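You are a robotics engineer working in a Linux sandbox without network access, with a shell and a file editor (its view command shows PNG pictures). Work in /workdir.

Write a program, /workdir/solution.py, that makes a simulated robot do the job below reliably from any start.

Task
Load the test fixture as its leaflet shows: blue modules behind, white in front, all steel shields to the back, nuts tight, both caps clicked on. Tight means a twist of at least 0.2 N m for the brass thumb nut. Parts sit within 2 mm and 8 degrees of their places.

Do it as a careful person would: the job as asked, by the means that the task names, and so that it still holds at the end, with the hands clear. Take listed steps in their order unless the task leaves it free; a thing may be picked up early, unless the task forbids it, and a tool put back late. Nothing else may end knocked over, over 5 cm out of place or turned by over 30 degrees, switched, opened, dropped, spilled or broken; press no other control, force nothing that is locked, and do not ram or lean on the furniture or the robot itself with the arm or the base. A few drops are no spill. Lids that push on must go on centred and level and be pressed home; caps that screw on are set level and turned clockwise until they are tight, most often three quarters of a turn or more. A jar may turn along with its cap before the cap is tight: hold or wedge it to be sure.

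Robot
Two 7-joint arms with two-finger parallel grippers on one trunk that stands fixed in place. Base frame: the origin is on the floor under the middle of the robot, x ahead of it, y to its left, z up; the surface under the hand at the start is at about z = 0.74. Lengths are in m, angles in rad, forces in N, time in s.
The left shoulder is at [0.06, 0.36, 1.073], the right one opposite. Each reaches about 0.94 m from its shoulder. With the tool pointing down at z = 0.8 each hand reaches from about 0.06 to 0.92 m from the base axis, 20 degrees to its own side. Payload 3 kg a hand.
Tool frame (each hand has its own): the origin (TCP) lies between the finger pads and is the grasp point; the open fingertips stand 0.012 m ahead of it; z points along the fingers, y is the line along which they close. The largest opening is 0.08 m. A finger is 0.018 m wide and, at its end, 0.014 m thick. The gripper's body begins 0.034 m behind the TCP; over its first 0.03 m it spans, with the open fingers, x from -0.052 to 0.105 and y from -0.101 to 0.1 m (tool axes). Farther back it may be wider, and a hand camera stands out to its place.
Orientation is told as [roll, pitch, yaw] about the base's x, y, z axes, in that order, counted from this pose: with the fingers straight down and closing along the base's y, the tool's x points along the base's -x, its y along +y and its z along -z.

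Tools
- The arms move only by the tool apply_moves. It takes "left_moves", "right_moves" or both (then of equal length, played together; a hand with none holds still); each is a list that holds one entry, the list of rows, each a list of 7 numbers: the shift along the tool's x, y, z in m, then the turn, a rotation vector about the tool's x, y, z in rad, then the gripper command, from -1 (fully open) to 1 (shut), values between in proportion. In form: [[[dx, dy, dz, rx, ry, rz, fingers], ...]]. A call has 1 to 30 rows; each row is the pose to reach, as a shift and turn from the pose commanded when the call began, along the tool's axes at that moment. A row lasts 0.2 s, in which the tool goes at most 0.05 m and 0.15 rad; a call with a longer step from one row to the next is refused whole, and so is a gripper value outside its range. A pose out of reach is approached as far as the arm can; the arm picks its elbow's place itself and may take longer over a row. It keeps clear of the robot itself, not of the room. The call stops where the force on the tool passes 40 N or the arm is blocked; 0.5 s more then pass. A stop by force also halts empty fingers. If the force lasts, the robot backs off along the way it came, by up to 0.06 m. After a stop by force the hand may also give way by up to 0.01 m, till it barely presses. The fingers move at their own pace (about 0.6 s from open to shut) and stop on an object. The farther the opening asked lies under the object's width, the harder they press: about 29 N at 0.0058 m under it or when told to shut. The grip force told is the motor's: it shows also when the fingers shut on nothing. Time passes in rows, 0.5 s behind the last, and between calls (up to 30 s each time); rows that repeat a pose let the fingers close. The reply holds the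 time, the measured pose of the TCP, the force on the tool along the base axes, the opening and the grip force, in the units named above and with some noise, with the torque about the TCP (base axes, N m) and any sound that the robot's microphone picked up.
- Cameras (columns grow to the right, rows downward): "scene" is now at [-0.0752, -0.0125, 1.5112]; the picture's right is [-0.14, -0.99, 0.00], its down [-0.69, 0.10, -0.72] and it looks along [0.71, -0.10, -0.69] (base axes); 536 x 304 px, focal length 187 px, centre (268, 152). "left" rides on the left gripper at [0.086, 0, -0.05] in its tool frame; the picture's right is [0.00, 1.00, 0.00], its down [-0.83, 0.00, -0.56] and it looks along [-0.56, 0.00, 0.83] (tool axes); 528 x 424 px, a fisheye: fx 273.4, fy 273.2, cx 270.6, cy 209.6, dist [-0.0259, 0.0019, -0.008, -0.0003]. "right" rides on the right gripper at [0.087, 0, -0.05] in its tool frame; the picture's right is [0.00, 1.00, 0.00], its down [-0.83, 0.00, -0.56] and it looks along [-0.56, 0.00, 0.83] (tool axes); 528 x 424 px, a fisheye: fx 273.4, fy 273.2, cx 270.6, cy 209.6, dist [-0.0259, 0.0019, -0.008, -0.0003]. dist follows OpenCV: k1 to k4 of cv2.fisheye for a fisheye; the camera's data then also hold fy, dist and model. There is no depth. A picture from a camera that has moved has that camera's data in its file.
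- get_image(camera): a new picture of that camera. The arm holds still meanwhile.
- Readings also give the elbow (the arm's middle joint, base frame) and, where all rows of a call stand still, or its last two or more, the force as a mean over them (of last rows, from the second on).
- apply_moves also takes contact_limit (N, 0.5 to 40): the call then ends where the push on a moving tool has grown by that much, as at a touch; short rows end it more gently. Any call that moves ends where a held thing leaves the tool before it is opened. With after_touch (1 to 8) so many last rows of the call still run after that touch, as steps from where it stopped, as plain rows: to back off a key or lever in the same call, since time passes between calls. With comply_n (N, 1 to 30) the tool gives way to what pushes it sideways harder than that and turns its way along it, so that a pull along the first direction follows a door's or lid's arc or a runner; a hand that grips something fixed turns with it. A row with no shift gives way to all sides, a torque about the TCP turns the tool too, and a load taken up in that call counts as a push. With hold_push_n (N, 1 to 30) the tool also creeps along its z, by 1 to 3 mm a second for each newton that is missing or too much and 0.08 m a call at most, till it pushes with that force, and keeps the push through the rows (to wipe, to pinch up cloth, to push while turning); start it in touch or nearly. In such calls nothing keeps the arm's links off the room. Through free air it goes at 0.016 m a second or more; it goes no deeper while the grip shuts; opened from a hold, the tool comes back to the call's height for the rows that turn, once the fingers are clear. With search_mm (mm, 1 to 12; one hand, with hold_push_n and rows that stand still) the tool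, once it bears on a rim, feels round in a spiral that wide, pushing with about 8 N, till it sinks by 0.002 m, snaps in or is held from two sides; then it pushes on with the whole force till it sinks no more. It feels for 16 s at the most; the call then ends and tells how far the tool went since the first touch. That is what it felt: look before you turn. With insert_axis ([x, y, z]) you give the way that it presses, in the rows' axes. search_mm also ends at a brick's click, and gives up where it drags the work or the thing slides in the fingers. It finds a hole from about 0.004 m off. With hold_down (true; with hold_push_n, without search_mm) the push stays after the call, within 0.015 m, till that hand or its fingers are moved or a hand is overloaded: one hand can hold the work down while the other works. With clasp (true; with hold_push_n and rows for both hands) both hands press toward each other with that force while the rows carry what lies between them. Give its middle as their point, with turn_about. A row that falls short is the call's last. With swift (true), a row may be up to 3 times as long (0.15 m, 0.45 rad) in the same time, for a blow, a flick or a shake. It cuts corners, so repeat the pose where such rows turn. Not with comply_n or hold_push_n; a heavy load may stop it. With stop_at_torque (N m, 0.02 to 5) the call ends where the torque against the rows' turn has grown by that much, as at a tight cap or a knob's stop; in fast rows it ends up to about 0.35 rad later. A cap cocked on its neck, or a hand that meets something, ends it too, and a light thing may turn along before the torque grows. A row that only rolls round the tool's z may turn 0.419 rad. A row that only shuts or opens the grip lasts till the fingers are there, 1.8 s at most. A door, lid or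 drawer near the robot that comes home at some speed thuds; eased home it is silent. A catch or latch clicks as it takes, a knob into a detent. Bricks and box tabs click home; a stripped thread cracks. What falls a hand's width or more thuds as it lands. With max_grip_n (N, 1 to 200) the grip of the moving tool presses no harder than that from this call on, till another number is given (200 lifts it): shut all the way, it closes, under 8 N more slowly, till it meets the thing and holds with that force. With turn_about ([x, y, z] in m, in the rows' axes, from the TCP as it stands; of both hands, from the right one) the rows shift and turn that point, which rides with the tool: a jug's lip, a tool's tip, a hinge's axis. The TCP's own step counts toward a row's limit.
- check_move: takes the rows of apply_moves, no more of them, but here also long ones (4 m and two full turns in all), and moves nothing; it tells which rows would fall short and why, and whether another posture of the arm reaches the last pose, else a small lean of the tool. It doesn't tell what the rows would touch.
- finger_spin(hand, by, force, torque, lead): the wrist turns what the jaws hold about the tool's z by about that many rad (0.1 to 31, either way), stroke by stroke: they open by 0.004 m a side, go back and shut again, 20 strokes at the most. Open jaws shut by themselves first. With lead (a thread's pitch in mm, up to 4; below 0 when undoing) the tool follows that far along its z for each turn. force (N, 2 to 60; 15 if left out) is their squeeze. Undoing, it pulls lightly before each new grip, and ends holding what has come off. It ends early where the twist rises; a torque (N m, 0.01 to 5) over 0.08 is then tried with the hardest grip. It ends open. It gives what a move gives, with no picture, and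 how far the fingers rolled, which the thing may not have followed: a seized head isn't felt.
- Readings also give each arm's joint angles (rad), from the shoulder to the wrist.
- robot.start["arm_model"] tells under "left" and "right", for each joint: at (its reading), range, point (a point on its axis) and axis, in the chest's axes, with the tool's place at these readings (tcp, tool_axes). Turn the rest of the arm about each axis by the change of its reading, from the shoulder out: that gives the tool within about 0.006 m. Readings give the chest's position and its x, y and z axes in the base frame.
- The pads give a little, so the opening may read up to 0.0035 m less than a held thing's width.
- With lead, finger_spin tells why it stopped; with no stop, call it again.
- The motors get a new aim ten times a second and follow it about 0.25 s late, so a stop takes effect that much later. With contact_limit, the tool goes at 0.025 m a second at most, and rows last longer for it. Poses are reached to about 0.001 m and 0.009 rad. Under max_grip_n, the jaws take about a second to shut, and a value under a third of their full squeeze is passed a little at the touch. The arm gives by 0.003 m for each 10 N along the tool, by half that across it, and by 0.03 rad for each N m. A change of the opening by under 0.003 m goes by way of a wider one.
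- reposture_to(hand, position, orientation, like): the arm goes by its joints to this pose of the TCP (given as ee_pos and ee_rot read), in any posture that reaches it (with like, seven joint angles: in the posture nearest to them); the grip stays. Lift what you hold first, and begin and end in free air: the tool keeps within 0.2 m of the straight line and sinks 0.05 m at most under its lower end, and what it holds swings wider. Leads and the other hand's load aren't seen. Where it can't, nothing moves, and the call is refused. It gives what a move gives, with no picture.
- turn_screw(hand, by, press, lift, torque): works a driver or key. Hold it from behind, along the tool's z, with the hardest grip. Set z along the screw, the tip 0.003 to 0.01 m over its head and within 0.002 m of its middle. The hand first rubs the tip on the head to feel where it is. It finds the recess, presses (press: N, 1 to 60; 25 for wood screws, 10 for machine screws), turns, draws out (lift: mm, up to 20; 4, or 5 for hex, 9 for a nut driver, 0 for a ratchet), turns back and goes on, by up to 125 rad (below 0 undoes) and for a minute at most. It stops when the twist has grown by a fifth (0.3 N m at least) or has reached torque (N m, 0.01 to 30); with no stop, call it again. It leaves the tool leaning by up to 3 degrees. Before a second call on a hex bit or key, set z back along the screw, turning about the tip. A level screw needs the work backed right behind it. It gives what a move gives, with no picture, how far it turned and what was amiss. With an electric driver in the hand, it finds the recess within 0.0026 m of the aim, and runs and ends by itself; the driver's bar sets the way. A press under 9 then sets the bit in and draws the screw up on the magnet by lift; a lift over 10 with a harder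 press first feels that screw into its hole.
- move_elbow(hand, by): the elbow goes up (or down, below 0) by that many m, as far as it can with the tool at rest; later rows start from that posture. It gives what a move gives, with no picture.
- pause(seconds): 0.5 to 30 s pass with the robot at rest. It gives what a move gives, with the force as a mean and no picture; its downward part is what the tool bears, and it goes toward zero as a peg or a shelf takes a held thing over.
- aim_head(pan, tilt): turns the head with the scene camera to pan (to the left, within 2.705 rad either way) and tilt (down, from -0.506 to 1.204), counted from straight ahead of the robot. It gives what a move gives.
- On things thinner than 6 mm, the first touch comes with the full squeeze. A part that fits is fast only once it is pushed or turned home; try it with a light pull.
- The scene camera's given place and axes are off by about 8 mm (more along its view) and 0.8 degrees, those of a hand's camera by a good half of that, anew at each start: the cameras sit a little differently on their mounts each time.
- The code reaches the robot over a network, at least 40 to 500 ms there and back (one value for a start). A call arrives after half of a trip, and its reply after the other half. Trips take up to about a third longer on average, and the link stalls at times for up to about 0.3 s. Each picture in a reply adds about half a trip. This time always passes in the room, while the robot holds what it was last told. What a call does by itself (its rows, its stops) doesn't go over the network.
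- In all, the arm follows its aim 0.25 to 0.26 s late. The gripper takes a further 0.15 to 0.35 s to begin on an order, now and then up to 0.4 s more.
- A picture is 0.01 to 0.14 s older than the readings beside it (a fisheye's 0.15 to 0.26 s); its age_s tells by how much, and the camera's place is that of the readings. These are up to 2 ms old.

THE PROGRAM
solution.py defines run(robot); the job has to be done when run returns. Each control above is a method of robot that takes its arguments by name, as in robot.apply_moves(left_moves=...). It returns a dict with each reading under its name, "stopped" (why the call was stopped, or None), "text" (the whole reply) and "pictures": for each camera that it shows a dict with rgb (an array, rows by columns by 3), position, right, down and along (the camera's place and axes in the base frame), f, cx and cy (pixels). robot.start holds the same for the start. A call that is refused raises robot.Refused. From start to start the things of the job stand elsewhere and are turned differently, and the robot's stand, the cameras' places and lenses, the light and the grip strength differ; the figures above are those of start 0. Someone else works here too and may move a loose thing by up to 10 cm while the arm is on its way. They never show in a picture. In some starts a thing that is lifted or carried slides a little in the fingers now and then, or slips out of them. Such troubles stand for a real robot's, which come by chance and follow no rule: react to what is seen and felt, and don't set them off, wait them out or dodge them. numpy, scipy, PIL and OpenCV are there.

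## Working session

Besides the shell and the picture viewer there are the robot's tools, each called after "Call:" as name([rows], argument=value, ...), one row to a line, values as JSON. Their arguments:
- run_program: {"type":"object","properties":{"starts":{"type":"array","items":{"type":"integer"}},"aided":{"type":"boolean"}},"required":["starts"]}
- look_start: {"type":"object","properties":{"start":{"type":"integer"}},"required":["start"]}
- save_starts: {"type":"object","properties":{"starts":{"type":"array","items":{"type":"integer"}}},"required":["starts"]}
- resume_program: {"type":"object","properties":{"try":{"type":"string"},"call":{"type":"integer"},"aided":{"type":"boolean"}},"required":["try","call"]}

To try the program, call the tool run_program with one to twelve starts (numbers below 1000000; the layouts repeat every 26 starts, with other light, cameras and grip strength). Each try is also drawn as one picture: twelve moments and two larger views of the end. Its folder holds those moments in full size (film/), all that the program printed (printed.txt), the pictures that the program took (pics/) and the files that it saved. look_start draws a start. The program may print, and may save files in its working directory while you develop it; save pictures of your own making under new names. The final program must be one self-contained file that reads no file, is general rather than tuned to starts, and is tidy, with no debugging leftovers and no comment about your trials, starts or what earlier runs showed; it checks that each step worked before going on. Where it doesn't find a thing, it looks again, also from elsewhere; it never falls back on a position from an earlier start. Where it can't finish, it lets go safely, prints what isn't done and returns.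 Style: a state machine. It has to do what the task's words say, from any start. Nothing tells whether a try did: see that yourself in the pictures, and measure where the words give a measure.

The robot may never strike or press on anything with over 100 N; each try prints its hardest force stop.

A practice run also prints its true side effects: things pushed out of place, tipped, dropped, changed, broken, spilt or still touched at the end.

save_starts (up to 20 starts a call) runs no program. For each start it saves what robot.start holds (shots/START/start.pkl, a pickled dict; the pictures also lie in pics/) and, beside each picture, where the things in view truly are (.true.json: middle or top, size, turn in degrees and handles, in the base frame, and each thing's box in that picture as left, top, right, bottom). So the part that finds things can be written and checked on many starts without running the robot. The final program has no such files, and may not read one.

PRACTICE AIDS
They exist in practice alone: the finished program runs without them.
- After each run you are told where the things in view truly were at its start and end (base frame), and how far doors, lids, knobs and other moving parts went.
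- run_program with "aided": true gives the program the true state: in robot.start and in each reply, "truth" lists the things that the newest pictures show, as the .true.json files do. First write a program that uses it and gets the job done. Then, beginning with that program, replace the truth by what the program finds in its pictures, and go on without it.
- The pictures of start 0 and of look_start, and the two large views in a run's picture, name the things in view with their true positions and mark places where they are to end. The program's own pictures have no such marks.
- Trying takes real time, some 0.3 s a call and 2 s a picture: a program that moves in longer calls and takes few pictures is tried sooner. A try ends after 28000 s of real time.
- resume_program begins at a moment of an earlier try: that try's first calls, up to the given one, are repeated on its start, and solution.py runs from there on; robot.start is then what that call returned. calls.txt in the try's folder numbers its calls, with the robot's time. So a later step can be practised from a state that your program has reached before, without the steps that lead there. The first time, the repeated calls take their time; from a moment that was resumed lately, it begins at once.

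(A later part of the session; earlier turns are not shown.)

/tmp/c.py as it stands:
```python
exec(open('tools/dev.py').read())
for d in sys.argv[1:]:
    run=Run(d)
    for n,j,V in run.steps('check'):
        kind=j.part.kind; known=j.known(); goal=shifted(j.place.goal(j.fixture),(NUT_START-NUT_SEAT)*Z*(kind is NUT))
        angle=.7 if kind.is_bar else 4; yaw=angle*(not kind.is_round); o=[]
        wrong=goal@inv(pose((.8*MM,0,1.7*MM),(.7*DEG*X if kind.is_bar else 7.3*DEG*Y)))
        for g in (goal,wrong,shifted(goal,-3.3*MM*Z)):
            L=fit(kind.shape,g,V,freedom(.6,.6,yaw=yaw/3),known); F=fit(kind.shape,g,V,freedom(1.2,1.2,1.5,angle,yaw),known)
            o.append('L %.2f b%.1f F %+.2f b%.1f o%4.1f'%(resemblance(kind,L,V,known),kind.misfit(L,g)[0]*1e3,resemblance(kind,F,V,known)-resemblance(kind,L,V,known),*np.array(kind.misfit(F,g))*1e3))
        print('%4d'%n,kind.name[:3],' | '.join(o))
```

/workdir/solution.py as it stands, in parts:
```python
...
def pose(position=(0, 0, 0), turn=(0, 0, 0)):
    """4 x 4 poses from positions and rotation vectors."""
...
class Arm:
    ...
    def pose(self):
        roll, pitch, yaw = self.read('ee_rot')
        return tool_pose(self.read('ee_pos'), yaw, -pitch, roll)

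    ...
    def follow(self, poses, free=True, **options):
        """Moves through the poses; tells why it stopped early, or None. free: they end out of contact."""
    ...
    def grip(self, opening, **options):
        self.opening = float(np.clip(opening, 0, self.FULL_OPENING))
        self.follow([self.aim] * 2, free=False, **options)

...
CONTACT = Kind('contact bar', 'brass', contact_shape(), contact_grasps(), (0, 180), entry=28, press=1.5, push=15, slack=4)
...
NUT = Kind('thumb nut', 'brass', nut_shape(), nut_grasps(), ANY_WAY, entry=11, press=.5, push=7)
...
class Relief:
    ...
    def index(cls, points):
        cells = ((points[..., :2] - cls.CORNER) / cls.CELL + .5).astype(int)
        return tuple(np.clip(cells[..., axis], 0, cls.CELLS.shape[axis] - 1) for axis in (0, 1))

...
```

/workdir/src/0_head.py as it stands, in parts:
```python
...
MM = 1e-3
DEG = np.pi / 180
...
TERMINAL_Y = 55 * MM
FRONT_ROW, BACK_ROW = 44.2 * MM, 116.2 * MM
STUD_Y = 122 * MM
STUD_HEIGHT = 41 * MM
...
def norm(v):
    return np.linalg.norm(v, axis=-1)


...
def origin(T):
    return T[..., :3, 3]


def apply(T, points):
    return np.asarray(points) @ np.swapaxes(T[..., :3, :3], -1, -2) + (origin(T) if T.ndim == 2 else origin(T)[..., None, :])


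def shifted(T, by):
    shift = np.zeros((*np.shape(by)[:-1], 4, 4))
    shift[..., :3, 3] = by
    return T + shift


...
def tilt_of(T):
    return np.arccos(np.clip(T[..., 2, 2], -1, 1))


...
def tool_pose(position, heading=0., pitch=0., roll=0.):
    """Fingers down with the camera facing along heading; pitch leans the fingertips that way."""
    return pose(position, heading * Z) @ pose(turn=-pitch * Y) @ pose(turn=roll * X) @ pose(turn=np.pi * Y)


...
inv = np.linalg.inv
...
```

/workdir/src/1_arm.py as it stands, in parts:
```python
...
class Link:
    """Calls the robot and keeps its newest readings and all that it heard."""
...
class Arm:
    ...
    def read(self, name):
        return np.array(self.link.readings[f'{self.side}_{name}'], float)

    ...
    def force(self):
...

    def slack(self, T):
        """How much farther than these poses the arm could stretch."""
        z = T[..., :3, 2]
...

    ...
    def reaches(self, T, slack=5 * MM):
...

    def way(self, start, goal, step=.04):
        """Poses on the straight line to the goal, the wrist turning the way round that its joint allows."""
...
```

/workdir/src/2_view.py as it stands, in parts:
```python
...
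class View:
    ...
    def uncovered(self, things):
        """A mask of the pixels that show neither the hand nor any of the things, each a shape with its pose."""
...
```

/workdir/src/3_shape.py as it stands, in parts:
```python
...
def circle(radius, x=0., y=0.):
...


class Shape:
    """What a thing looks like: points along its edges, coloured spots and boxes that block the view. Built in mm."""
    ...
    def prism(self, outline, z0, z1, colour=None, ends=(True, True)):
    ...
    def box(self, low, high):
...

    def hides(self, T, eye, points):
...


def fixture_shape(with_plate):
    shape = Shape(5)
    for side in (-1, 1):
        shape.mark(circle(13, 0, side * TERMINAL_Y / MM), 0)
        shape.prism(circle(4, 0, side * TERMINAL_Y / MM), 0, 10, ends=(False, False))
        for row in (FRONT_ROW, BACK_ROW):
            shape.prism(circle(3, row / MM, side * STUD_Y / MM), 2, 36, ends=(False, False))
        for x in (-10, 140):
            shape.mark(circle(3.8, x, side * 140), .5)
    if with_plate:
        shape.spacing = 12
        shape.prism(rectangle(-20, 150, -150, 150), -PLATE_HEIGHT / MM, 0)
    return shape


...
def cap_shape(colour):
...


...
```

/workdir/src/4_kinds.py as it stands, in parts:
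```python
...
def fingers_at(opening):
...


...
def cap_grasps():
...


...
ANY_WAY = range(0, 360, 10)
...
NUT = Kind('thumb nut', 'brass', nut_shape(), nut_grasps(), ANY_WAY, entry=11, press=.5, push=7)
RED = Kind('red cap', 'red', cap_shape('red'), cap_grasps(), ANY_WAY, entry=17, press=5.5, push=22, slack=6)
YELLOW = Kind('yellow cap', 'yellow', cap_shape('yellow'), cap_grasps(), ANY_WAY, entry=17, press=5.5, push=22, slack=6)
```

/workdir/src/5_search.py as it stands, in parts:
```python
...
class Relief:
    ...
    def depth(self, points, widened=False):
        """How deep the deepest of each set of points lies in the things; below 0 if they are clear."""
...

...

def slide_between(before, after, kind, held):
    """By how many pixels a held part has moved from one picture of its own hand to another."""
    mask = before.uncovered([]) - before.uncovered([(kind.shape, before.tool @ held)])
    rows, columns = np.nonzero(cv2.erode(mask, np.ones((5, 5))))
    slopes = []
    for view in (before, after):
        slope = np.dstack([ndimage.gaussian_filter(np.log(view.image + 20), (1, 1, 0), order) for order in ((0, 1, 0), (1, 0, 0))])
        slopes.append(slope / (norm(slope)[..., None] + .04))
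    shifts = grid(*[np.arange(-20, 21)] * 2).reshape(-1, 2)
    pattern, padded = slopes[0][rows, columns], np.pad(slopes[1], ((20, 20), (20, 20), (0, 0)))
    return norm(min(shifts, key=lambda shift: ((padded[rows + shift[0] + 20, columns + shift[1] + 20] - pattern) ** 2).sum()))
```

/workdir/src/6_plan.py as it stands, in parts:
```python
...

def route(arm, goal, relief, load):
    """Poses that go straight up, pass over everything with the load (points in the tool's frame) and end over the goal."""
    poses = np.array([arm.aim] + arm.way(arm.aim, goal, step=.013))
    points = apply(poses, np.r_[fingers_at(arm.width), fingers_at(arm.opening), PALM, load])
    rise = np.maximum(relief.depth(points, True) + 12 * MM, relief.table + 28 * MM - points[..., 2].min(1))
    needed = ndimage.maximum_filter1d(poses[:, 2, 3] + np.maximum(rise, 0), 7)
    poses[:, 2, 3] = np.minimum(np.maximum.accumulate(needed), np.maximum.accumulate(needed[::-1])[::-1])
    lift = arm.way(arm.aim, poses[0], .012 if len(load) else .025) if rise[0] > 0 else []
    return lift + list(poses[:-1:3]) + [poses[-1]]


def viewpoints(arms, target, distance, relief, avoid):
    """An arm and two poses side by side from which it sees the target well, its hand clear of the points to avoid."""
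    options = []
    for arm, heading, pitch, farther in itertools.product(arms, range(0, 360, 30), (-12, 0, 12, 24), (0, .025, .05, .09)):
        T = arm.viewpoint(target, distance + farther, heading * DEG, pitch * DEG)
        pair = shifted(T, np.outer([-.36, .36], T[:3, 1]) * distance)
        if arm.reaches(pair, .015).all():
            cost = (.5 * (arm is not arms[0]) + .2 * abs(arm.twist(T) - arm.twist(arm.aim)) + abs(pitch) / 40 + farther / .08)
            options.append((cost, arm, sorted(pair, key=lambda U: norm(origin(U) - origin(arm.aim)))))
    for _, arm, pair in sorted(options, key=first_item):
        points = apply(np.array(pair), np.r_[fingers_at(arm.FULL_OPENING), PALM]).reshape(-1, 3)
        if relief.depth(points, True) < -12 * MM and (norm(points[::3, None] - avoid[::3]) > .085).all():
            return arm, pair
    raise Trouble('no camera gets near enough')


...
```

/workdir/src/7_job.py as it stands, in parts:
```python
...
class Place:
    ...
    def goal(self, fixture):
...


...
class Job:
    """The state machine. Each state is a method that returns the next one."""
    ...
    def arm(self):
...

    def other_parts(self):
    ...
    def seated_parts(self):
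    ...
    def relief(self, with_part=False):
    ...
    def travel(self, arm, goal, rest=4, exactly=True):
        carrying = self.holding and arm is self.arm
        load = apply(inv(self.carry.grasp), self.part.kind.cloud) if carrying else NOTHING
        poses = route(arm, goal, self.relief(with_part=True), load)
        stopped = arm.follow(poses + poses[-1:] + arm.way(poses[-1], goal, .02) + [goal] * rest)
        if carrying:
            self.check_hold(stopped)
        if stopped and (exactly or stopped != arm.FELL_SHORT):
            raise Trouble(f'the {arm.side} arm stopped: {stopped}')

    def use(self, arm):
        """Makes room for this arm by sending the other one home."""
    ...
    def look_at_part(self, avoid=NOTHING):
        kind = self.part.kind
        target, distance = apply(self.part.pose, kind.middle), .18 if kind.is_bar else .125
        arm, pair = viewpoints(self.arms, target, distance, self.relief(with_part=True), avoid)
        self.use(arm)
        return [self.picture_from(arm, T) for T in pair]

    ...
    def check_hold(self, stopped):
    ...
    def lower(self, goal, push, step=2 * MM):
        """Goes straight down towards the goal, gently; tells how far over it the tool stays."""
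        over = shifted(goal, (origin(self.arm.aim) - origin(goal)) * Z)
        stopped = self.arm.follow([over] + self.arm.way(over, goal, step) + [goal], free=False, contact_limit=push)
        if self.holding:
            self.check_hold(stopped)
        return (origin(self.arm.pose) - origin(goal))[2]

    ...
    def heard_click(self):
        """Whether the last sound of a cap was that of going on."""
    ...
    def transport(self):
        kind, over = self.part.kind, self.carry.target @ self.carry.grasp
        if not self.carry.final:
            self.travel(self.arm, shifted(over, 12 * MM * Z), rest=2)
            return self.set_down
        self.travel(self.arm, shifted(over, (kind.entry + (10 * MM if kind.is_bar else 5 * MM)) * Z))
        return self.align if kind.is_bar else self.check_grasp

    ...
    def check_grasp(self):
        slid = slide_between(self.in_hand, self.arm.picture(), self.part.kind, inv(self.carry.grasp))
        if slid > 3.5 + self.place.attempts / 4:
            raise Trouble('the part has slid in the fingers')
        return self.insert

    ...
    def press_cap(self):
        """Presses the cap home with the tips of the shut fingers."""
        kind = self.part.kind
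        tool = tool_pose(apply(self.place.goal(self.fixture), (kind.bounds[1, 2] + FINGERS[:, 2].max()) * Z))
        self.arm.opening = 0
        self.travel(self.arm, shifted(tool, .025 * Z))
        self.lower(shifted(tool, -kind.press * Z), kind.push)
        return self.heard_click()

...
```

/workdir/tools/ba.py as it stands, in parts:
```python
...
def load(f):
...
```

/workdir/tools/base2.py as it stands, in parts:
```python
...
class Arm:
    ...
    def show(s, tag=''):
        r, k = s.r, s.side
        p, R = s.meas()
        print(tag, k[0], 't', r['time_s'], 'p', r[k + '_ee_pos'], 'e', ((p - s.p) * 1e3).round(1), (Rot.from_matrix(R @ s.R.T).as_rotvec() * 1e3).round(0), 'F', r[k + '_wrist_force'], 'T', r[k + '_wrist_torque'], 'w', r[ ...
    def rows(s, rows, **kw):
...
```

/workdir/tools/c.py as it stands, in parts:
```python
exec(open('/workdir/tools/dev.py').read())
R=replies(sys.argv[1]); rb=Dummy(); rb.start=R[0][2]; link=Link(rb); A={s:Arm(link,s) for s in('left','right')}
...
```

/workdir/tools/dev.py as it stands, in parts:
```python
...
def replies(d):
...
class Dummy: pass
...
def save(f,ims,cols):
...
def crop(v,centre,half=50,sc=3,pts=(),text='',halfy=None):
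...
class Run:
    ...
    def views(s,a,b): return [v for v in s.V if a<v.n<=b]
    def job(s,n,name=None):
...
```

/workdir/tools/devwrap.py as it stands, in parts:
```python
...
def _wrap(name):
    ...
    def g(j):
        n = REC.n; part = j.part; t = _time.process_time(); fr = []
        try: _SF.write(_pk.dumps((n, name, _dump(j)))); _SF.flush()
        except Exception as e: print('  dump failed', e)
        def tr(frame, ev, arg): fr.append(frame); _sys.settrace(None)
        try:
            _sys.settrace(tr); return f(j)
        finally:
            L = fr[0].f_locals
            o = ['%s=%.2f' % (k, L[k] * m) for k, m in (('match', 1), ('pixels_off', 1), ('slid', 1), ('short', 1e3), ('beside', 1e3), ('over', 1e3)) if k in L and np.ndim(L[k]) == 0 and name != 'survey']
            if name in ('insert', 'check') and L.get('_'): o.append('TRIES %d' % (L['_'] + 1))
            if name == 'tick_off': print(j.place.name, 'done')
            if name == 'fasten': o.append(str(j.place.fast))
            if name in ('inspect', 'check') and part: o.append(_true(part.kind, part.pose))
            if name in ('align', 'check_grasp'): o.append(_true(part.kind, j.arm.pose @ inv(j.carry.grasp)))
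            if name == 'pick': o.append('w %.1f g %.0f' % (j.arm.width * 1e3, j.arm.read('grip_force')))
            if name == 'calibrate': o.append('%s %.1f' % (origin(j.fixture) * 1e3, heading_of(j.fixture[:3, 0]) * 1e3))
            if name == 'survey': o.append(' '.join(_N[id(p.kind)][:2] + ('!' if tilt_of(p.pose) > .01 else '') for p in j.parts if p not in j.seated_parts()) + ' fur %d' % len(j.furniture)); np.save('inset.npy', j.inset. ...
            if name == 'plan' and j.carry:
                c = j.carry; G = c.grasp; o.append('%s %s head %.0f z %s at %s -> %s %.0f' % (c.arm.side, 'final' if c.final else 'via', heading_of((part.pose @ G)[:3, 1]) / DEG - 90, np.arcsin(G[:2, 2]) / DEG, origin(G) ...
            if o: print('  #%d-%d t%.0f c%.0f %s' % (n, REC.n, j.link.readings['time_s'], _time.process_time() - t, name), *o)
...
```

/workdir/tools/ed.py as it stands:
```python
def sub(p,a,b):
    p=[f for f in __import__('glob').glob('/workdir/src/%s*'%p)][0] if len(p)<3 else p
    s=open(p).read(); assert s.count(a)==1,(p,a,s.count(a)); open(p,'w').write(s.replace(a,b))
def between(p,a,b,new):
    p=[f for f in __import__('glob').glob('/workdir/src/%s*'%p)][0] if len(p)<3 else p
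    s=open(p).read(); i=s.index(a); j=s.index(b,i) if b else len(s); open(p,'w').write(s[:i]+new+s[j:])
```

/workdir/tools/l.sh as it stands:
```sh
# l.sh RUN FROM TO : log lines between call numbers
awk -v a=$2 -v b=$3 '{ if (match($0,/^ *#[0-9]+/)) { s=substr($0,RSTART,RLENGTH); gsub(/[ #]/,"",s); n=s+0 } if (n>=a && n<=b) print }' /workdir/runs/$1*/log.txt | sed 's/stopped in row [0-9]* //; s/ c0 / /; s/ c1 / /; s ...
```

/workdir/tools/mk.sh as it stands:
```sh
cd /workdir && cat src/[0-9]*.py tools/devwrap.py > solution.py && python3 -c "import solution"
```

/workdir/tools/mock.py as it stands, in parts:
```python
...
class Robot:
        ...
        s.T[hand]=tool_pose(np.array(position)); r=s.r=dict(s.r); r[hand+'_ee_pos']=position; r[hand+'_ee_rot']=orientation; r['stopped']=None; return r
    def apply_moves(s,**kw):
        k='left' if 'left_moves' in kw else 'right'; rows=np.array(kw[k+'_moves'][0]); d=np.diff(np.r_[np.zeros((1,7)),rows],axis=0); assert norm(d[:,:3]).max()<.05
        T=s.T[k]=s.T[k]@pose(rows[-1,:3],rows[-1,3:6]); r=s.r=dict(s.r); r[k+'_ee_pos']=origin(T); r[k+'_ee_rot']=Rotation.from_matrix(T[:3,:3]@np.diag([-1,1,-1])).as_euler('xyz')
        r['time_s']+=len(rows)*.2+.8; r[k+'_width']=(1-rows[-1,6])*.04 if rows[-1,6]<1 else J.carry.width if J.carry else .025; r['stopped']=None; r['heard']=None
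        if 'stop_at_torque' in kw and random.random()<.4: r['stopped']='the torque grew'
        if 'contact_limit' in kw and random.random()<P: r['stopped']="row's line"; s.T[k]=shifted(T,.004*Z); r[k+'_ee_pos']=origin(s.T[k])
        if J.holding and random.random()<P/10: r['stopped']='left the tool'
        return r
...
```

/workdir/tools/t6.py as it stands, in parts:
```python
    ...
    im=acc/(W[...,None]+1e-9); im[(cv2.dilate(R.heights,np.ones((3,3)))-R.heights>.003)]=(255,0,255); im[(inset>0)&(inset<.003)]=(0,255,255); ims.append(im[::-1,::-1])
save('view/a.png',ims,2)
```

```bash
cd /workdir; cat > tools/f.sh <<'E'
echo "== $1"; sh /workdir/tools/l.sh $1 $2 $3 ${4:-135} | grep -v '^ *File\|^ *[~^]\|^ *try\|^ *Job\|^ *state\|^ *n = \|Traceback\|_pickle\|^$\|^cpu' | sed 's/ tilt 0.0//; s/match=/m/; s/(right hand): //; s/(left hand): //; s/ t[0-9]* / /'
E
sh tools/f.sh 032_start35 940 985; python3 tools/c.py 032_start35 978 981; sh tools/f.sh 032_start39 985 1020; python3 tools/c.py 032_start39 1003 1010; cat > /tmp/a.py <<'E'
exec(open('/workdir/tools/dev.py').read())
R=replies('032_start42'); np.set_printoptions(precision=3)
for i in (74,75,76): print(i,[(t['centre'],t['yaw'],t['tilt']) for t in R[i][2].get('truth') or [] if 'nest' in t['name']])
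print(R[75][2]['stopped']); print(np.array(R[75][1]['right_moves'][0])[:11,:6])
E
python3 /tmp/a.py
```

```text
== 032_start35
 #940-944 inspect m0.91 at [ 619.1 -139.9 751. ] yaw 0.0
 #944-944 plan left final head -80 z [ 0.9 -4.9] at [ 0. 0. 19.7] -> [732.3 4.6] 40
 #944-949 pick pixels_off=0.71 w 17.7 g 39
 #950-951 check_grasp slid=0.00 at [732.2 5.9 789.6] yaw 39.8 tilt 0.1
 #951-955 insert short=-1.30
 #955-959 check m0.87 beside=0.43 over=0.00 at [732.4 4.2 766.3] yaw -0.0
 #961 snap [-6.5, 4.4, 12.4]
 #959-962 fasten True
 #962-966 check m0.80 beside=0.34 over=0.24 at [732.3 4.3 766.5] yaw -0.0 tilt 0.4
left red cap done
 #966-970 inspect m0.89 at [750.9 123.6 751. ] yaw 0.0
 #970-970 plan left final head -80 z [ 1.7 -9.8] at [ 0. 0. 20.4] -> [ 732.3 -105.4] 50
 #970-975 pick pixels_off=0.87 w 17.4 g 39
 #976-977 check_grasp slid=1.41 at [ 731.7 -105.8 787.2] yaw 50.0 tilt 0.1
 #977-981 insert short=-1.20
 #981-985 check m0.90 beside=0.35 over=0.21 at [ 732.4 -105.7 766.3] yaw -0.0 tilt 0.8
 #985-986 fasten False
right yellow cap: the left arm stopped: it fell short
978 l 5 dt2.5 [ 731.3 -104.4  791.3] [  0. -10. -30.] err [ 0.2  1.   0.3  0.3  0.1 -0.1] slack 19 tw -50 q [0.54, 1.2, 0.12, 0.93, -0.16, 0.85, 0.15] F [-0.1  0.2 -0.3] w17.4 
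979 l 14 dt3.6 [ 732.7 -105.3  773.8] [  0. -10. -30.] err [ 1.4 -0.9  4.9 -0.8 -1.6 -0. ] slack 16 tw -50 q [0.55, 1.25, 0.12, 0.88, -0.16, 0.84, 0.15] F [-0.9  2.1  6.5] w17.4 
980 l 2 dt1.8 [ 732.6 -105.3  773.9] [  0. -10. -30.] err [-0.1  0.   0.1  1.   1.7 -0. ] slack 15 tw -50 q [0.55, 1.25, 0.12, 0.88, -0.16, 0.85, 0.14] F [ 0.1 -0.1  0.3] w31.7 
981 l 4 dt1.6 [ 732.1 -104.   798.9] [  0. -10. -30.] err [-0.5  1.3 -5.   1.   1.7 -0. ] slack 19 tw -50 q [0.54, 1.18, 0.12, 0.93, -0.16, 0.86, 0.15] F [ 0.1 -1.1 -0.4] w31.7 
== 032_start39
 #990 snap [-4.2, 0.0, 10.1]
 #988-991 fasten True
 #991-995 check m0.82 beside=0.39 over=-1.25 at [733. 3.7 764.7] yaw -0.0 tilt 1.1
left red cap done
 #995-999 inspect m0.87 at [ 637.6 -108.7 750.9] yaw 0.0
 #999-999 plan right final head 60 z [0. 0.] at [ 0. 0. 19.] -> [ 733.2 -106. ] -30
 #999-1004 pick pixels_off=0.60 w 17.7 g 26
 #1005-1006 check_grasp slid=0.00 at [ 732.9 -107. 788.5] yaw -30.1 tilt 0.2
 #1006-1010 insert short=4.20
 #1010-1018 c2 check m0.24 beside=4.70 over=1.35 TRIES 2 at [ 733.2 -106. 766.2] yaw -30.0
right yellow cap: the part does not sit in its place
1003 r 2 dt1.6 [ 638.4 -108.5  759.1] [-0.  0. 60.] err [ 0.1  0.2  0.1 -8.2 -2.2 -1. ] slack 167 tw 8 q [0.11, 0.77, 0.3, 1.85, -0.4, 0.58, -0.38] F [-0.2 -0.1 -0.1] w17.7 
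1005 r 15 dt4.5 [ 733.4 -106.7  796.7] [ 0.  0. 30.] err [-0.9 -1.2 -0.3  5.5  4.5  0.9] slack 83 tw 36 q [0.18, 0.9, 0.22, 1.44, -0.23, 0.82, -0.04] F [ 0.2 -0.   0. ] w17.7 
1007 r 5 dt2.5 [ 733.4 -106.9  792. ] [ 0.  0. 30.] err [-0.  -0.3  0.3  0.2  0.1 -0.2] slack 83 tw 36 q [0.18, 0.91, 0.22, 1.44, -0.24, 0.82, -0.04] F [ 0.1  0.  -0.1] w17.7 
1008 r 14 dt3.6 [ 735.7 -104.3  778.6] [ 0. -0. 30.] err [ 2.3  2.4  9.1  0.8 -3.  -2.2] slack 81 tw 36 q [0.19, 0.95, 0.22, 1.42, -0.24, 0.8, -0.04] F [-0.9 -1.9 13.4] w17.7 
1009 r 2 dt2.4 [ 735.5 -104.2  779. ] [ 0. -0. 30.] err [-0.2  0.1  0.4  0.   0.   0. ] slack 79 tw 36 q [0.19, 0.94, 0.22, 1.42, -0.24, 0.8, -0.04] F [ 0.1 -0.   0. ] w31.9 
1010 r 4 dt1.6 [ 734.4 -106.3  800.6] [ 0. -0. 30.] err [-1.1 -2.  -8.4  0.  -0.  -0. ] slack 83 tw 36 q [0.18, 0.9, 0.22, 1.44, -0.23, 0.83, -0.04] F [ 0.1 -0.4  0.3] w31.9 
74 [([0.944, -0.361, 0.749], -87.0, 0), ([0.844, -0.372, 0.749], -101.0, 0)]
75 [([0.944, -0.361, 0.749], -87.0, 0), ([0.845, -0.31, 0.803], -98.0, 5)]
76 [([0.944, -0.361, 0.749], -87.0, 0), ([0.845, -0.367, 0.754], -101.0, 2)]
stopped in row 9 (right hand): the force on the tool passed its limit at 50 N (the readings are from after the stop); the commanded pose is now the measured one
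[[-0.002 -0.    -0.009  0.    -0.     0.   ]
 [-0.003  0.    -0.019  0.    -0.     0.   ]
 [-0.005  0.    -0.028  0.    -0.     0.   ]
 [-0.005  0.    -0.028 -0.    -0.     0.   ]
 [-0.006  0.018 -0.046 -0.002  0.    -0.012]
 [-0.007  0.037 -0.063 -0.004  0.    -0.023]
 [-0.004  0.074 -0.063 -0.008  0.001 -0.047]
 [-0.     0.111 -0.064 -0.011  0.001 -0.07 ]
 [ 0.004  0.148 -0.065 -0.015  0.001 -0.093]
 [ 0.007  0.184 -0.065 -0.019  0.001 -0.115]
 [ 0.011  0.221 -0.066 -0.023  0.001 -0.137]]
```

```bash
cd /workdir; cat > /tmp/a.py <<'E'
exec(open('/workdir/tools/dev.py').read())
r=Run('032_start39'); ims=[crop(v,[.733,-.106,.77],60,2.5,halfy=50,text=str(v.n)) for v in r.views(1005,1018)[:4]]
save('view/a.png',ims,4)
R=replies('032_start39'); print(R[1008][2]['stopped'],R[1008][2]['right_wrist_torque'])
for i in (1007,1008,1009,1010,1012): print(i,[(t['centre'],t['yaw'],t['tilt']) for t in R[i][2].get('truth') or [] if 'yellow' in t['name']])
E
python3 /tmp/a.py; for d in runs/032_start{28,34,35,39} runs/030_start4 runs/025_start{0,1}; do echo $d; sed -n '/front left thumb nut done/,$p' $d/log.txt | grep -o 'snap.*\|short=.*\|fasten.*\|plan.*at' | tr '\n' ';'; echo; done
```

```text
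None [-0.05, 0.12, 0.02]
1007 []
1008 []
1009 []
1010 []
1012 []
runs/032_start28
plan left final head -80 z [ 0.9 -4.9] at;short=-0.90;snap [-3.1, -0.2, 9.1];fasten True;plan right final head 80 z [0.9 4.9] at;short=-0.90;snap [-2.6, -1.2, 10.6];fasten True;
runs/032_start34
plan left final head -80 z [ 0.9 -4.9] at;snap [-0.3, -0.3, -0.3];short=-0.80;plan right final head 80 z [0. 0.] at;snap [-1.0, -0.6, -0.7];short=-0.50;
runs/032_start35
plan left final head -80 z [ 0.9 -4.9] at;short=-1.30;snap [-6.5, 4.4, 12.4];fasten True;plan left final head -80 z [ 1.7 -9.8] at;short=-1.20;fasten False;
runs/032_start39
plan right final head 0 z [5. 0.] at;short=-0.70;snap [-4.2, 0.0, 10.1];fasten True;plan right final head 60 z [0. 0.] at;short=4.20;
runs/030_start4
plan left final head -80 z [ 0.9 -4.9] at;short=-1.40;snap [-2.1, -0.7, 13.0];fasten True;plan right final head 80 z [0. 0.] at;short=-1.20;snap [-4.6, 0.7, 11.8];fasten True;fasten True;
runs/025_start0

runs/025_start1
```

View /workdir/view/a.png

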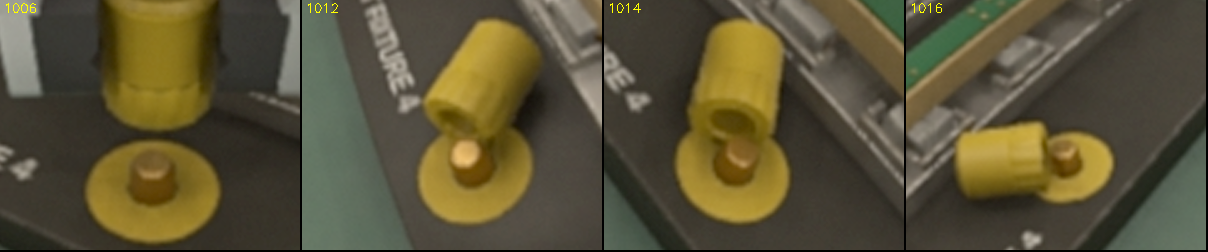

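```bash
cd /workdir; cat > tools/n.py <<'E'
exec(open('/workdir/tools/dev.py').read())
for d in sys.argv[1:]:
    R=replies(d); rb=Dummy(); rb.start=R[0][2]; link=Link(rb); A={s:Arm(link,s) for s in('left','right')}; last=None
    for i,(nm,kw,r) in enumerate(R):
        if nm!='apply_moves': continue
        s='left' if 'left_moves' in kw else 'right'; a=A[s]; t0=a.read('wrist_torque')[2]; T0=a.pose; link.readings=r
        if 'stop_at_torque' in kw and ('swift' in kw or r['stopped']):
            key=tuple((origin(a.pose)[:2]>[.81,-.05]).tolist())
            if key!=last: print('\n',d,s,key,'pitch %.0f g %.0f:'%(180-tilt_of(a.pose)/DEG,a.read('grip_force')),end=' '); last=key
            t=[t for t in r.get('truth') or [] if 'nut' in t['name'] and norm(np.array(t['centre'])-origin(a.pose))<.02]
            print('%s%s%.0f/%.0f%s'%({.11:'r',.21:'w'}.get(kw['stop_at_torque'],'W'),'!'*bool(r['stopped']),100*a.read('wrist_torque')[2],norm(a.force[:2]),'@%.0f'%t[0]['yaw'] if t else ''),end=' ')
E
python3 tools/n.py 032_start34 032_start28 032_start39 032_start35
```

```text
 032_start34 right (True, False) pitch 16 g 28: r!-14/3@-144 w!-1/3@-158 W1/4@-169 W9/2@-169 W7/1@-170 W-7/1@-171 W-4/1@-172 W16/2@-172 
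 032_start34 left (True, True) pitch 23 g 28: r!-25/3 w19/2 r!23/3 w8/4 r!15/2 w8/4 r!12/4 w-3/2 r!4/3 w3/1 r!7/2 w9/4 r!15/1 w19/5 r!-22/6 w4/3 r!27/3 w24/4 r!-6/2 w18/3 r!5/2 w9/1 r!20/1 w10/5 r!11/4 w-1/6 r!-16/5 w!6/2 W!15/1 W15/2 W23/3 W22/3 W17/3 W23/3 
 032_start34 right (False, False) pitch 0 g 28: r!-6/1@-97 w!0/2@-117 W0/1@-120 W-4/1@-122 W9/2@-123 W9/6@-124 W10/8@-126 W-9/2@-126 
 032_start34 left (False, True) pitch 0 g 28: r!-9/3@-81 w!-4/3@-103 W15/3@-108 W4/0@-109 W-8/0@-110 W11/1@-110 W9/1@-111 W-3/0@-111 
 032_start28 right (True, False) pitch 16 g 32: r!-4/3 w!13/3 W-2/5 W-5/5 W-4/5 W2/4 W2/3 W-19/3 
 032_start28 left (True, True) pitch 23 g 32: r!6/1 w16/2 r!11/3 w7/1 r!8/3 w!5/6 W-8/2 W-15/3 W-11/5 W-3/2 W-8/2 W-9/6 
 032_start28 right (False, False) pitch 0 g 32: r!-4/2@-131 w!-22/0@-150 W5/4@-158 W3/1@-158 W-2/2@-158 W3/5@-159 W0/3@-159 W-2/1@-159 
 032_start28 left (False, True) pitch 0 g 32: r!-8/1@-97 w!-1/0@-93 W!4/1@-118 
 032_start39 right (True, False) pitch 16 g 26: r!-1/1 w!8/2 W20/1 W13/2 W!-1/0 W34/1 W31/1 W27/3 
 032_start39 left (True, True) pitch 23 g 26: r!-9/3 w!-4/5 W17/2 W19/3 W30/3 W30/4 W14/4 W29/3 
 032_start39 right (False, False) pitch 0 g 26: r!-6/1@-121 w!8/4@-124 W38/4@-146 W24/5@-147 W32/1@-148 W-5/1@-150 W-12/1@-151 W-10/3@-151 
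 032_start39 left (False, True) pitch 0 g 26: r!-6/3@-91 w!-5/1@-114 W22/3@-116 W16/2@-117 W16/3@-118 W17/1@-119 W20/4@-120 W31/2@-121 
 032_start35 right (True, False) pitch 16 g 39: r!3/0 w!11/2 W!5/4 
 032_start35 left (True, True) pitch 23 g 39: r!-18/5 w!-21/2 W15/3 W0/2 W16/4 W-2/1 W2/1 W22/3 
 032_start35 right (False, False) pitch 0 g 39: r!-6/2@-150 w!13/0@-171 W!15/2@-179 
 032_start35 left (False, True) pitch 0 g 39: r!-7/1@-123 w!-5/1@-147 W!-16/1@-156 
```

```bash
cd /workdir; cat > /tmp/a.py <<'E'
exec(open('/workdir/tools/dev.py').read())
for d,a,b,w in (('030_start6',96,98,'nest'),('032_start47',97,99,'nest'),('032_start44',74,80,'nest')):
    R=replies(d)
    for i in range(a,b+1):
        if R[i][0]=='apply_moves': print(d,i,list(R[i][1])[0][0],R[i][2]['right_ee_pos'],R[i][2]['right_width'],[(t['centre'],t['yaw'],t['tilt']) for t in R[i][2].get('truth') or [] if w in t['name']],(R[i][2]['stopped'] or '')[:18])
E
python3 /tmp/a.py; sh tools/f.sh 032_start37 250 262; sh tools/f.sh 032_start51 328 340; python3 tools/c.py 032_start34 640 720 | awk '$3==4' | cut -c1-60 | head -4;  python3 tools/c.py 032_start34 990 1040 | awk '$3==4' | cut -c1-60 | head -3
```

```text
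030_start6 96 r [0.8885, -0.5248, 0.7637] 0.0237 [([0.883, -0.403, 0.749], -87.0, 0), ([0.849, -0.051, 0.763], -90.0, 0)] 
030_start6 97 r [0.8123, -0.2814, 0.8271] 0.0 [([0.859, -0.319, 0.756], -90.0, 3), ([0.849, -0.05, 0.763], -90.0, 0)] stopped in row 13 
030_start6 98 r [0.8127, -0.2873, 0.8249] 0.0202 [([0.859, -0.319, 0.756], -90.0, 3), ([0.849, -0.05, 0.763], -90.0, 0)] 
032_start47 97 r [0.8903, -0.4937, 0.7638] 0.0237 [([0.891, -0.372, 0.749], -90.0, 0), ([0.849, -0.051, 0.763], -90.0, 0)] 
032_start47 98 r [0.8659, -0.428, 0.8235] 0.0 [([0.891, -0.373, 0.749], -90.0, 0), ([0.849, -0.051, 0.763], -90.0, 0)] stopped in row 9 (
032_start47 99 r [0.8663, -0.4307, 0.8247] 0.02 [([0.891, -0.373, 0.749], -90.0, 0), ([0.849, -0.051, 0.763], -90.0, 0)] 
032_start44 74 r [0.8227, -0.5133, 0.7628] 0.0238 [([0.927, -0.4, 0.749], -85.0, 0), ([0.819, -0.391, 0.749], -88.0, 0)] 
032_start44 75 r [0.8487, -0.1707, 0.8325] 0.0238 [([0.927, -0.4, 0.749], -85.0, 0), ([0.823, -0.053, 0.793], -82.0, 45)] 
032_start44 76 l [0.8488, -0.1706, 0.832] 0.0238 [([0.927, -0.4, 0.749], -85.0, 0), ([0.823, -0.052, 0.793], -82.0, 47)] 
032_start44 78 l [0.8484, -0.1707, 0.8317] 0.0238 [([0.927, -0.4, 0.749], -85.0, 0), ([0.823, -0.053, 0.793], -82.0, 47)] 
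032_start44 80 l [0.8486, -0.1689, 0.8326] 0.0 [([0.927, -0.4, 0.749], -85.0, 0), ([0.808, -0.04, 0.763], -87.0, 0)] stopped in row 6 (
== 032_start37
 #253-253 plan left final head 13 z [25. 0.] at [ 0. 0. 16.5] -> [849.2 26.5] 0
 #253-258 pick pixels_off=1.81 w 13.9 g 45
 #259-260 check_grasp slid=9.90 at [849.1 26.6 775.2] yaw 0.3 tilt 0.1 TRUE[-0.1 0.4 1.8] y1 t0
no. 5 blue module: the part has slid in the fingers
== 032_start51
 #330-330 plan right final head 90 z [20. 0.] at [ 0. 0. 16.2] -> [777.5 -87.5] -0
 #330-336 pick pixels_off=2.35 w 14.4 g 22
 #337-338 check_grasp slid=7.62 at [776.4 -87.7 777.5] yaw -0.0 tilt 0.1 TRUE[-0.4 -0.3 2.5] y0 t0
no. 2 white module: the part has slid in the fingers
706 l 4 dt1.5 [848.2  72.8 798.2] [ -0. -23. -63.] err [-0.3
712 l 4 dt1.4 [847.4  70.3 799.1] [ -0. -23.  32.] err [-0.5
714 l 4 dt1.5 [848.6  72.1 799. ] [ -0. -23. -64.] err [ 0.2
720 l 4 dt1.3 [847.9  70.9 798.9] [ -0. -23.  32.] err [-0. 
1021 l 4 dt1.3 [777.9  71.8 796.8] [ 0.  0. 74.] err [-0.1  
1023 l 4 dt1.1 [777.6  72.  796.7] [ 0. -0. 42.] err [   0.6
1027 l 4 dt1.8 [777.4  71.1 796.8] [  0.   0. -23.] err [ 0.
```

```bash
cd /workdir; cat > /tmp/a.py <<'E'
exec(open('/workdir/tools/dev.py').read())
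ims=[]
for d,n in (('032_start37',259),('032_start51',337)):
    r=Run(d); j=r.job(n,'check_grasp'); V=r.views(n-2,n+1); k=j.part.kind
    for v in V:
        T=v.tool@inv(j.carry.grasp); ims.append(crop(v,apply(T,k.middle),45,3,[apply(T,k.corners)],text=str(v.n)))
save('view/a.png',ims,4)
E
python3 /tmp/a.py; grep -h -o 'slid=[0-9.]*' runs/03[02]*/log.txt | cut -c6- | sort -n | awk '{printf "%d ", $1+.5}' | tr ' ' '\n' | uniq -c | tr '\n' ';'
```

```text
    111 0;     25 1;      3 2;      1 8;      1 10;      1 13;
```

View /workdir/view/a.png

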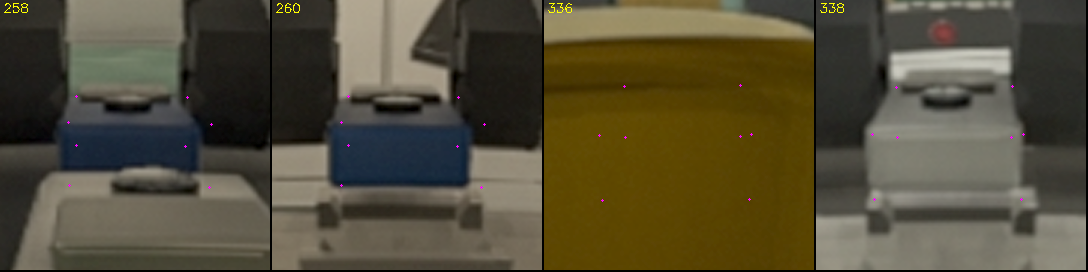

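```bash
cd /workdir; cat > /tmp/e.py <<'E'
exec(open('/workdir/tools/ed.py').read())
sub('3','''        shape.prism(circle(4, 0, side * TERMINAL_Y / MM), 0, 10, ends=(False, False))
        for row in (FRONT_ROW, BACK_ROW):
            shape.prism(circle(3, row / MM, side * STUD_Y / MM), 2, 36, ends=(False, False))
''','''        for x, y, radius, height in np.array(posts) * [1, side, 1, 1] / MM:
            shape.prism(circle(radius, x, y), 1, height - 4, ends=(False, False))
            shape.box((x - radius, y - radius, 0), (x + radius, y + radius, height + 1))
''')
sub('3','''def fixture_shape(with_plate):
    shape = Shape(5)
''','''def fixture_shape(with_plate):
    shape = Shape(5)
    posts = [(0, TERMINAL_Y, 4 * MM, 13 * MM), (FRONT_ROW, STUD_Y, 3 * MM, STUD_HEIGHT), (BACK_ROW, STUD_Y, 3 * MM, STUD_HEIGHT)]
''')
between('5','def slide_between','    slopes = []','''def slide_between(before, after, kind, held, things):
    """By how many pixels a held part has moved from one picture of its own hand to another, as far as that shows."""
    T = before.tool @ held
    things = [(shape, U) for shape, U in things if shape.hides(U, before.eye, apply(T, kind.cloud)).any()]
    mask = before.uncovered(things) - before.uncovered(things + [(kind.shape, T)])
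    rows, columns = np.nonzero(cv2.erode(mask, np.ones((5, 5))))
    if len(rows) < 200:
        return 0.
''')
sub('7','''self.part.kind, inv(self.carry.grasp))
        if slid > 3.5 + self.place.attempts / 4:''','''self.part.kind, inv(self.carry.grasp), self.other_parts())
        if slid > 3.5 + 2 * len(self.place.tried):''')
between('6','def route','def viewpoints','''def route(arm, goal, relief, load):
    """Poses that go straight up, pass over everything with the load (points in the tool's frame) and end over the goal.

    Where that would lead high up or out of reach, they bow towards the robot.
    """
    straight, options = np.array([arm.aim] + arm.way(arm.aim, goal, step=.013)), []
    hand = np.r_[fingers_at(arm.width), fingers_at(arm.opening), PALM]
    sag = np.outer(np.r_[np.zeros(len(hand)), .06 * norm(load)], Z)
    for bow in np.linspace(0, .25, 6):
        poses = shifted(straight, -np.outer(bow * np.sin(np.linspace(0, np.pi, len(straight))), X))
        points = apply(poses, np.r_[hand, load]) - sag
        rise = np.maximum(relief.depth(points, True) + 12 * MM, relief.table + 28 * MM - points[..., 2].min(1))
        needed = ndimage.maximum_filter1d(poses[:, 2, 3] + np.maximum(rise, 0), 7)
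        poses[:, 2, 3] = np.minimum(np.maximum.accumulate(needed), np.maximum.accumulate(needed[::-1])[::-1])
        overreach = max(0, -arm.slack(poses).min())
        options.append((rise.max() + 20 * overreach + bow / 2, poses, rise[0] > 0))
        if overreach < 2 * MM and rise.max() < .12:
            break
    _, poses, starts_low = min(options, key=first_item)
    lift = arm.way(arm.aim, poses[0], .012 if len(load) else .025) if starts_low else []
    return lift + list(poses[:-1:3]) + [poses[-1]]


''')
sub('7','''        if carrying:
            self.check_hold(stopped)''','''        if self.holding:
            self.check_hold(stopped)''')
sub('7','(10 * MM if kind.is_bar else 5 * MM)','(17 * MM if kind.is_bar else 5 * MM)')
sub('4',"cap_shape('red'), cap_grasps(), ANY_WAY, entry=17, press=5.5, push=22, slack=6)","cap_shape('red'), cap_grasps(), ANY_WAY, entry=16, press=1.5, push=4, slack=2.5)")
sub('4',"cap_shape('yellow'), cap_grasps(), ANY_WAY, entry=17, press=5.5, push=22, slack=6)","cap_shape('yellow'), cap_grasps(), ANY_WAY, entry=16, press=1.5, push=4, slack=2.5)")
between('7','        kind = self.part.kind\n        tool = tool_pose(apply(self.place.goal','        return self.heard_click()','''        top = self.part.kind.bounds[1, 2] + FINGERS[:, 2].max()
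        tool = tool_pose(apply(self.place.goal(self.fixture), top * Z))
        self.use(self.arm if self.arm.reaches(tool) else self.arms[1])
        self.arm.opening = 0
        self.travel(self.arm, shifted(tool, .02 * Z))
        self.lower(shifted(tool, -(7 + 2 * self.place.fastenings) * MM * Z), push=25)
''')
E
python3 /tmp/e.py; for s in 28 34 35 39; do python3 - <<E
exec(open('/workdir/tools/dev.py').read())
R=replies('032_start$s')
for i,(n,kw,r) in enumerate(R):
    if kw.get('contact_limit',0)>20 and i>800: s='left' if 'left_moves' in kw else 'right'; print($s,i,r[s+'_ee_pos'],r[s+'_width'],r[s+'_wrist_force'],r.get('heard'),[t['centre'] for t in r.get('truth') or [] if 'cap' in t['name']])
E
done
```

```text
28 1035 [0.7334, 0.0035, 0.775] 0.0176 [-0.1, -0.4, 7.9] None [[0.733, 0.004, 0.767], [0.618, 0.031, 0.752]]
28 1043 [0.7335, 0.0035, 0.7904] 0.0002 [-3.1, -0.2, 9.1] snap []
28 1062 [0.733, -0.1059, 0.7736] 0.0173 [-5.8, -2.3, 9.9] None []
28 1070 [0.733, -0.1054, 0.7904] 0.0 [-2.6, -1.2, 10.6] snap []
34 1067 [0.7328, 0.0044, 0.7742] 0.0174 [-4.2, 4.3, 8.3] None [[0.733, 0.004, 0.767]]
34 1087 [0.7338, -0.1058, 0.7736] 0.0178 [-3.2, 1.6, 9.4] None [[0.733, 0.004, 0.767]]
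35 953 [0.7334, 0.0045, 0.7732] 0.0177 [-1.5, 0.9, 6.1] None []
35 961 [0.7325, 0.0045, 0.7917] 0.0 [-6.5, 4.4, 12.4] snap []
35 979 [0.7327, -0.1053, 0.7738] 0.0174 [-0.9, 2.1, 6.5] None []
39 982 [0.7332, 0.0043, 0.7732] 0.0175 [-0.4, 2.3, 7.3] None []
39 990 [0.7346, 0.0045, 0.7904] 0.0 [-4.2, 0.0, 10.1] snap []
39 1008 [0.7357, -0.1043, 0.7786] 0.0177 [-0.9, -1.9, 13.4] None []
```

```bash
cd /workdir; sed -i 's/-(7 + 2 \* self.place.fastenings)/-(7.5 + 2.5 * self.place.fastenings)/' src/7_job.py; cat > tools/drops.py <<'E'

# ---- practice: a short job with deliberate drops
_steps = leaflet_steps
def leaflet_steps():
    P = _steps(); keep = ['back nest bar', 'front nest bar', 'no. 3 blue module', 'no. 4 blue module', 'no. 2 white module', 'back contact bar', 'back left thumb nut', 'left red cap']
    if not DROP: keep = ['back nest bar', 'back contact bar', 'back left thumb nut', 'back right thumb nut', 'left red cap', 'right yellow cap']
    return sorted([p for p in P if p.name in keep], key=lambda p: keep.index(p.name))
_transport, _choose, _run2 = Job.transport, Job.choose, run
def choose(j):
    j.reviewed = True; r = _choose(j)
    if j.place.kind is NUT and not j.place.part and not j.place.attempts:
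        j.part = max([p for p in j.parts if p.kind is NUT and p not in j.seated_parts()], key=lambda p: p.pose[1, 3])
    return r
def transport(j):
    if not DROP or getattr(j.place, 'dropped', 0) or j.place.name == 'back nest bar' or not (j.carry.final or RND.random() < .3): return _transport(j)
    j.place.dropped = 1; kind = j.part.kind
    poses = route(j.arm, shifted(j.carry.target @ j.carry.grasp, (kind.entry + .012) * Z), j.relief(), apply(inv(j.carry.grasp), kind.cloud))
    k = max(2, int(len(poses) * RND.uniform(.3, 1.))); j.arm.follow(poses[:k]); tip = RND.random() < .4
    if tip:
        T = shifted(j.arm.aim, .03 * Z); U = T @ pose(turn=(X * 50 if kind is CONTACT else Y * 55) * DEG)
        if j.arm.slack(U) > 0 and j.relief().depth(apply(U, PALM), True) < -.01: j.arm.follow([T, U, U])
        else: tip = False
    j.arm.opening = j.carry.opening; j.arm.follow([j.arm.aim] * 3 + ([] if tip else poses[k:k + 2])); j.arm.grip(0)
    print('DROP', j.place.name, 'tip' * tip, origin(j.arm.pose) * 1e3)
    j.check_hold('left the tool')
Job.transport, Job.choose = transport, choose
def run(robot):
    global DROP, RND
    sig = [round(x, 3) for x in robot.start['pictures']['scene']['position']]
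    DROP = sig not in NODROP; RND = np.random.default_rng(int(abs(sum(robot.start['pictures']['scene']['position'])) * 1e5))
    _run2(robot)
E
sh tools/mk.sh; cat tools/drops.py >> solution.py; python3 - <<'E' >> solution.py
import pickle
print('NODROP =',[[round(float(x),3) for x in pickle.load(open('/workdir/runs/032_start%d/replies.pkl'%s,'rb'))[2]['pictures']['scene']['position']] for s in (44,51)])
E
tail -1 solution.py; (time python3 tools/mock.py 0.03) 2>&1 | tail -4; grep -v '^  #' /tmp/mock/log.txt | tail -32; df -h . | tail -1
```

```text
NODROP = [[-0.072, -0.007, 1.515], [-0.073, -0.001, 1.513]]

real	0m22.884s
user	0m22.016s
sys	0m0.841s
  dump failed type object 'p' has no attribute 'dumps'
  dump failed type object 'p' has no attribute 'dumps'
  dump failed type object 'p' has no attribute 'dumps'
  dump failed type object 'p' has no attribute 'dumps'
  dump failed type object 'p' has no attribute 'dumps'
  dump failed type object 'p' has no attribute 'dumps'
  dump failed type object 'p' has no attribute 'dumps'
  dump failed type object 'p' has no attribute 'dumps'
DROP no. 3 blue module  [754.8  45.4 815. ]
no. 3 blue module: the part slipped out of the fingers
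  dump failed type object 'p' has no attribute 'dumps'
  dump failed type object 'p' has no attribute 'dumps'
  dump failed type object 'p' has no attribute 'dumps'
no. 3 blue module: no hand can take the part where it lies
  dump failed type object 'p' has no attribute 'dumps'
  dump failed type object 'p' has no attribute 'dumps'
  dump failed type object 'p' has no attribute 'dumps'
no. 3 blue module: no hand can take the part where it lies
  dump failed type object 'p' has no attribute 'dumps'
  dump failed type object 'p' has no attribute 'dumps'
  dump failed type object 'p' has no attribute 'dumps'
no. 3 blue module: no hand can take the part where it lies
  dump failed type object 'p' has no attribute 'dumps'
  dump failed type object 'p' has no attribute 'dumps'
  dump failed type object 'p' has no attribute 'dumps'
no. 3 blue module: no hand can take the part where it lies
  dump failed type object 'p' has no attribute 'dumps'
  dump failed type object 'p' has no attribute 'dumps'
  dump failed type object 'p' has no attribute 'dumps'
no. 3 blue module: no hand can take the part where it lies
Not done: no. 3 blue module, no. 4 blue module, no. 2 white module, back contact bar, back left thumb nut, left red cap.
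cpu 23 calls 140
/dev/vda        252G  5.6G   76G   7% /
```

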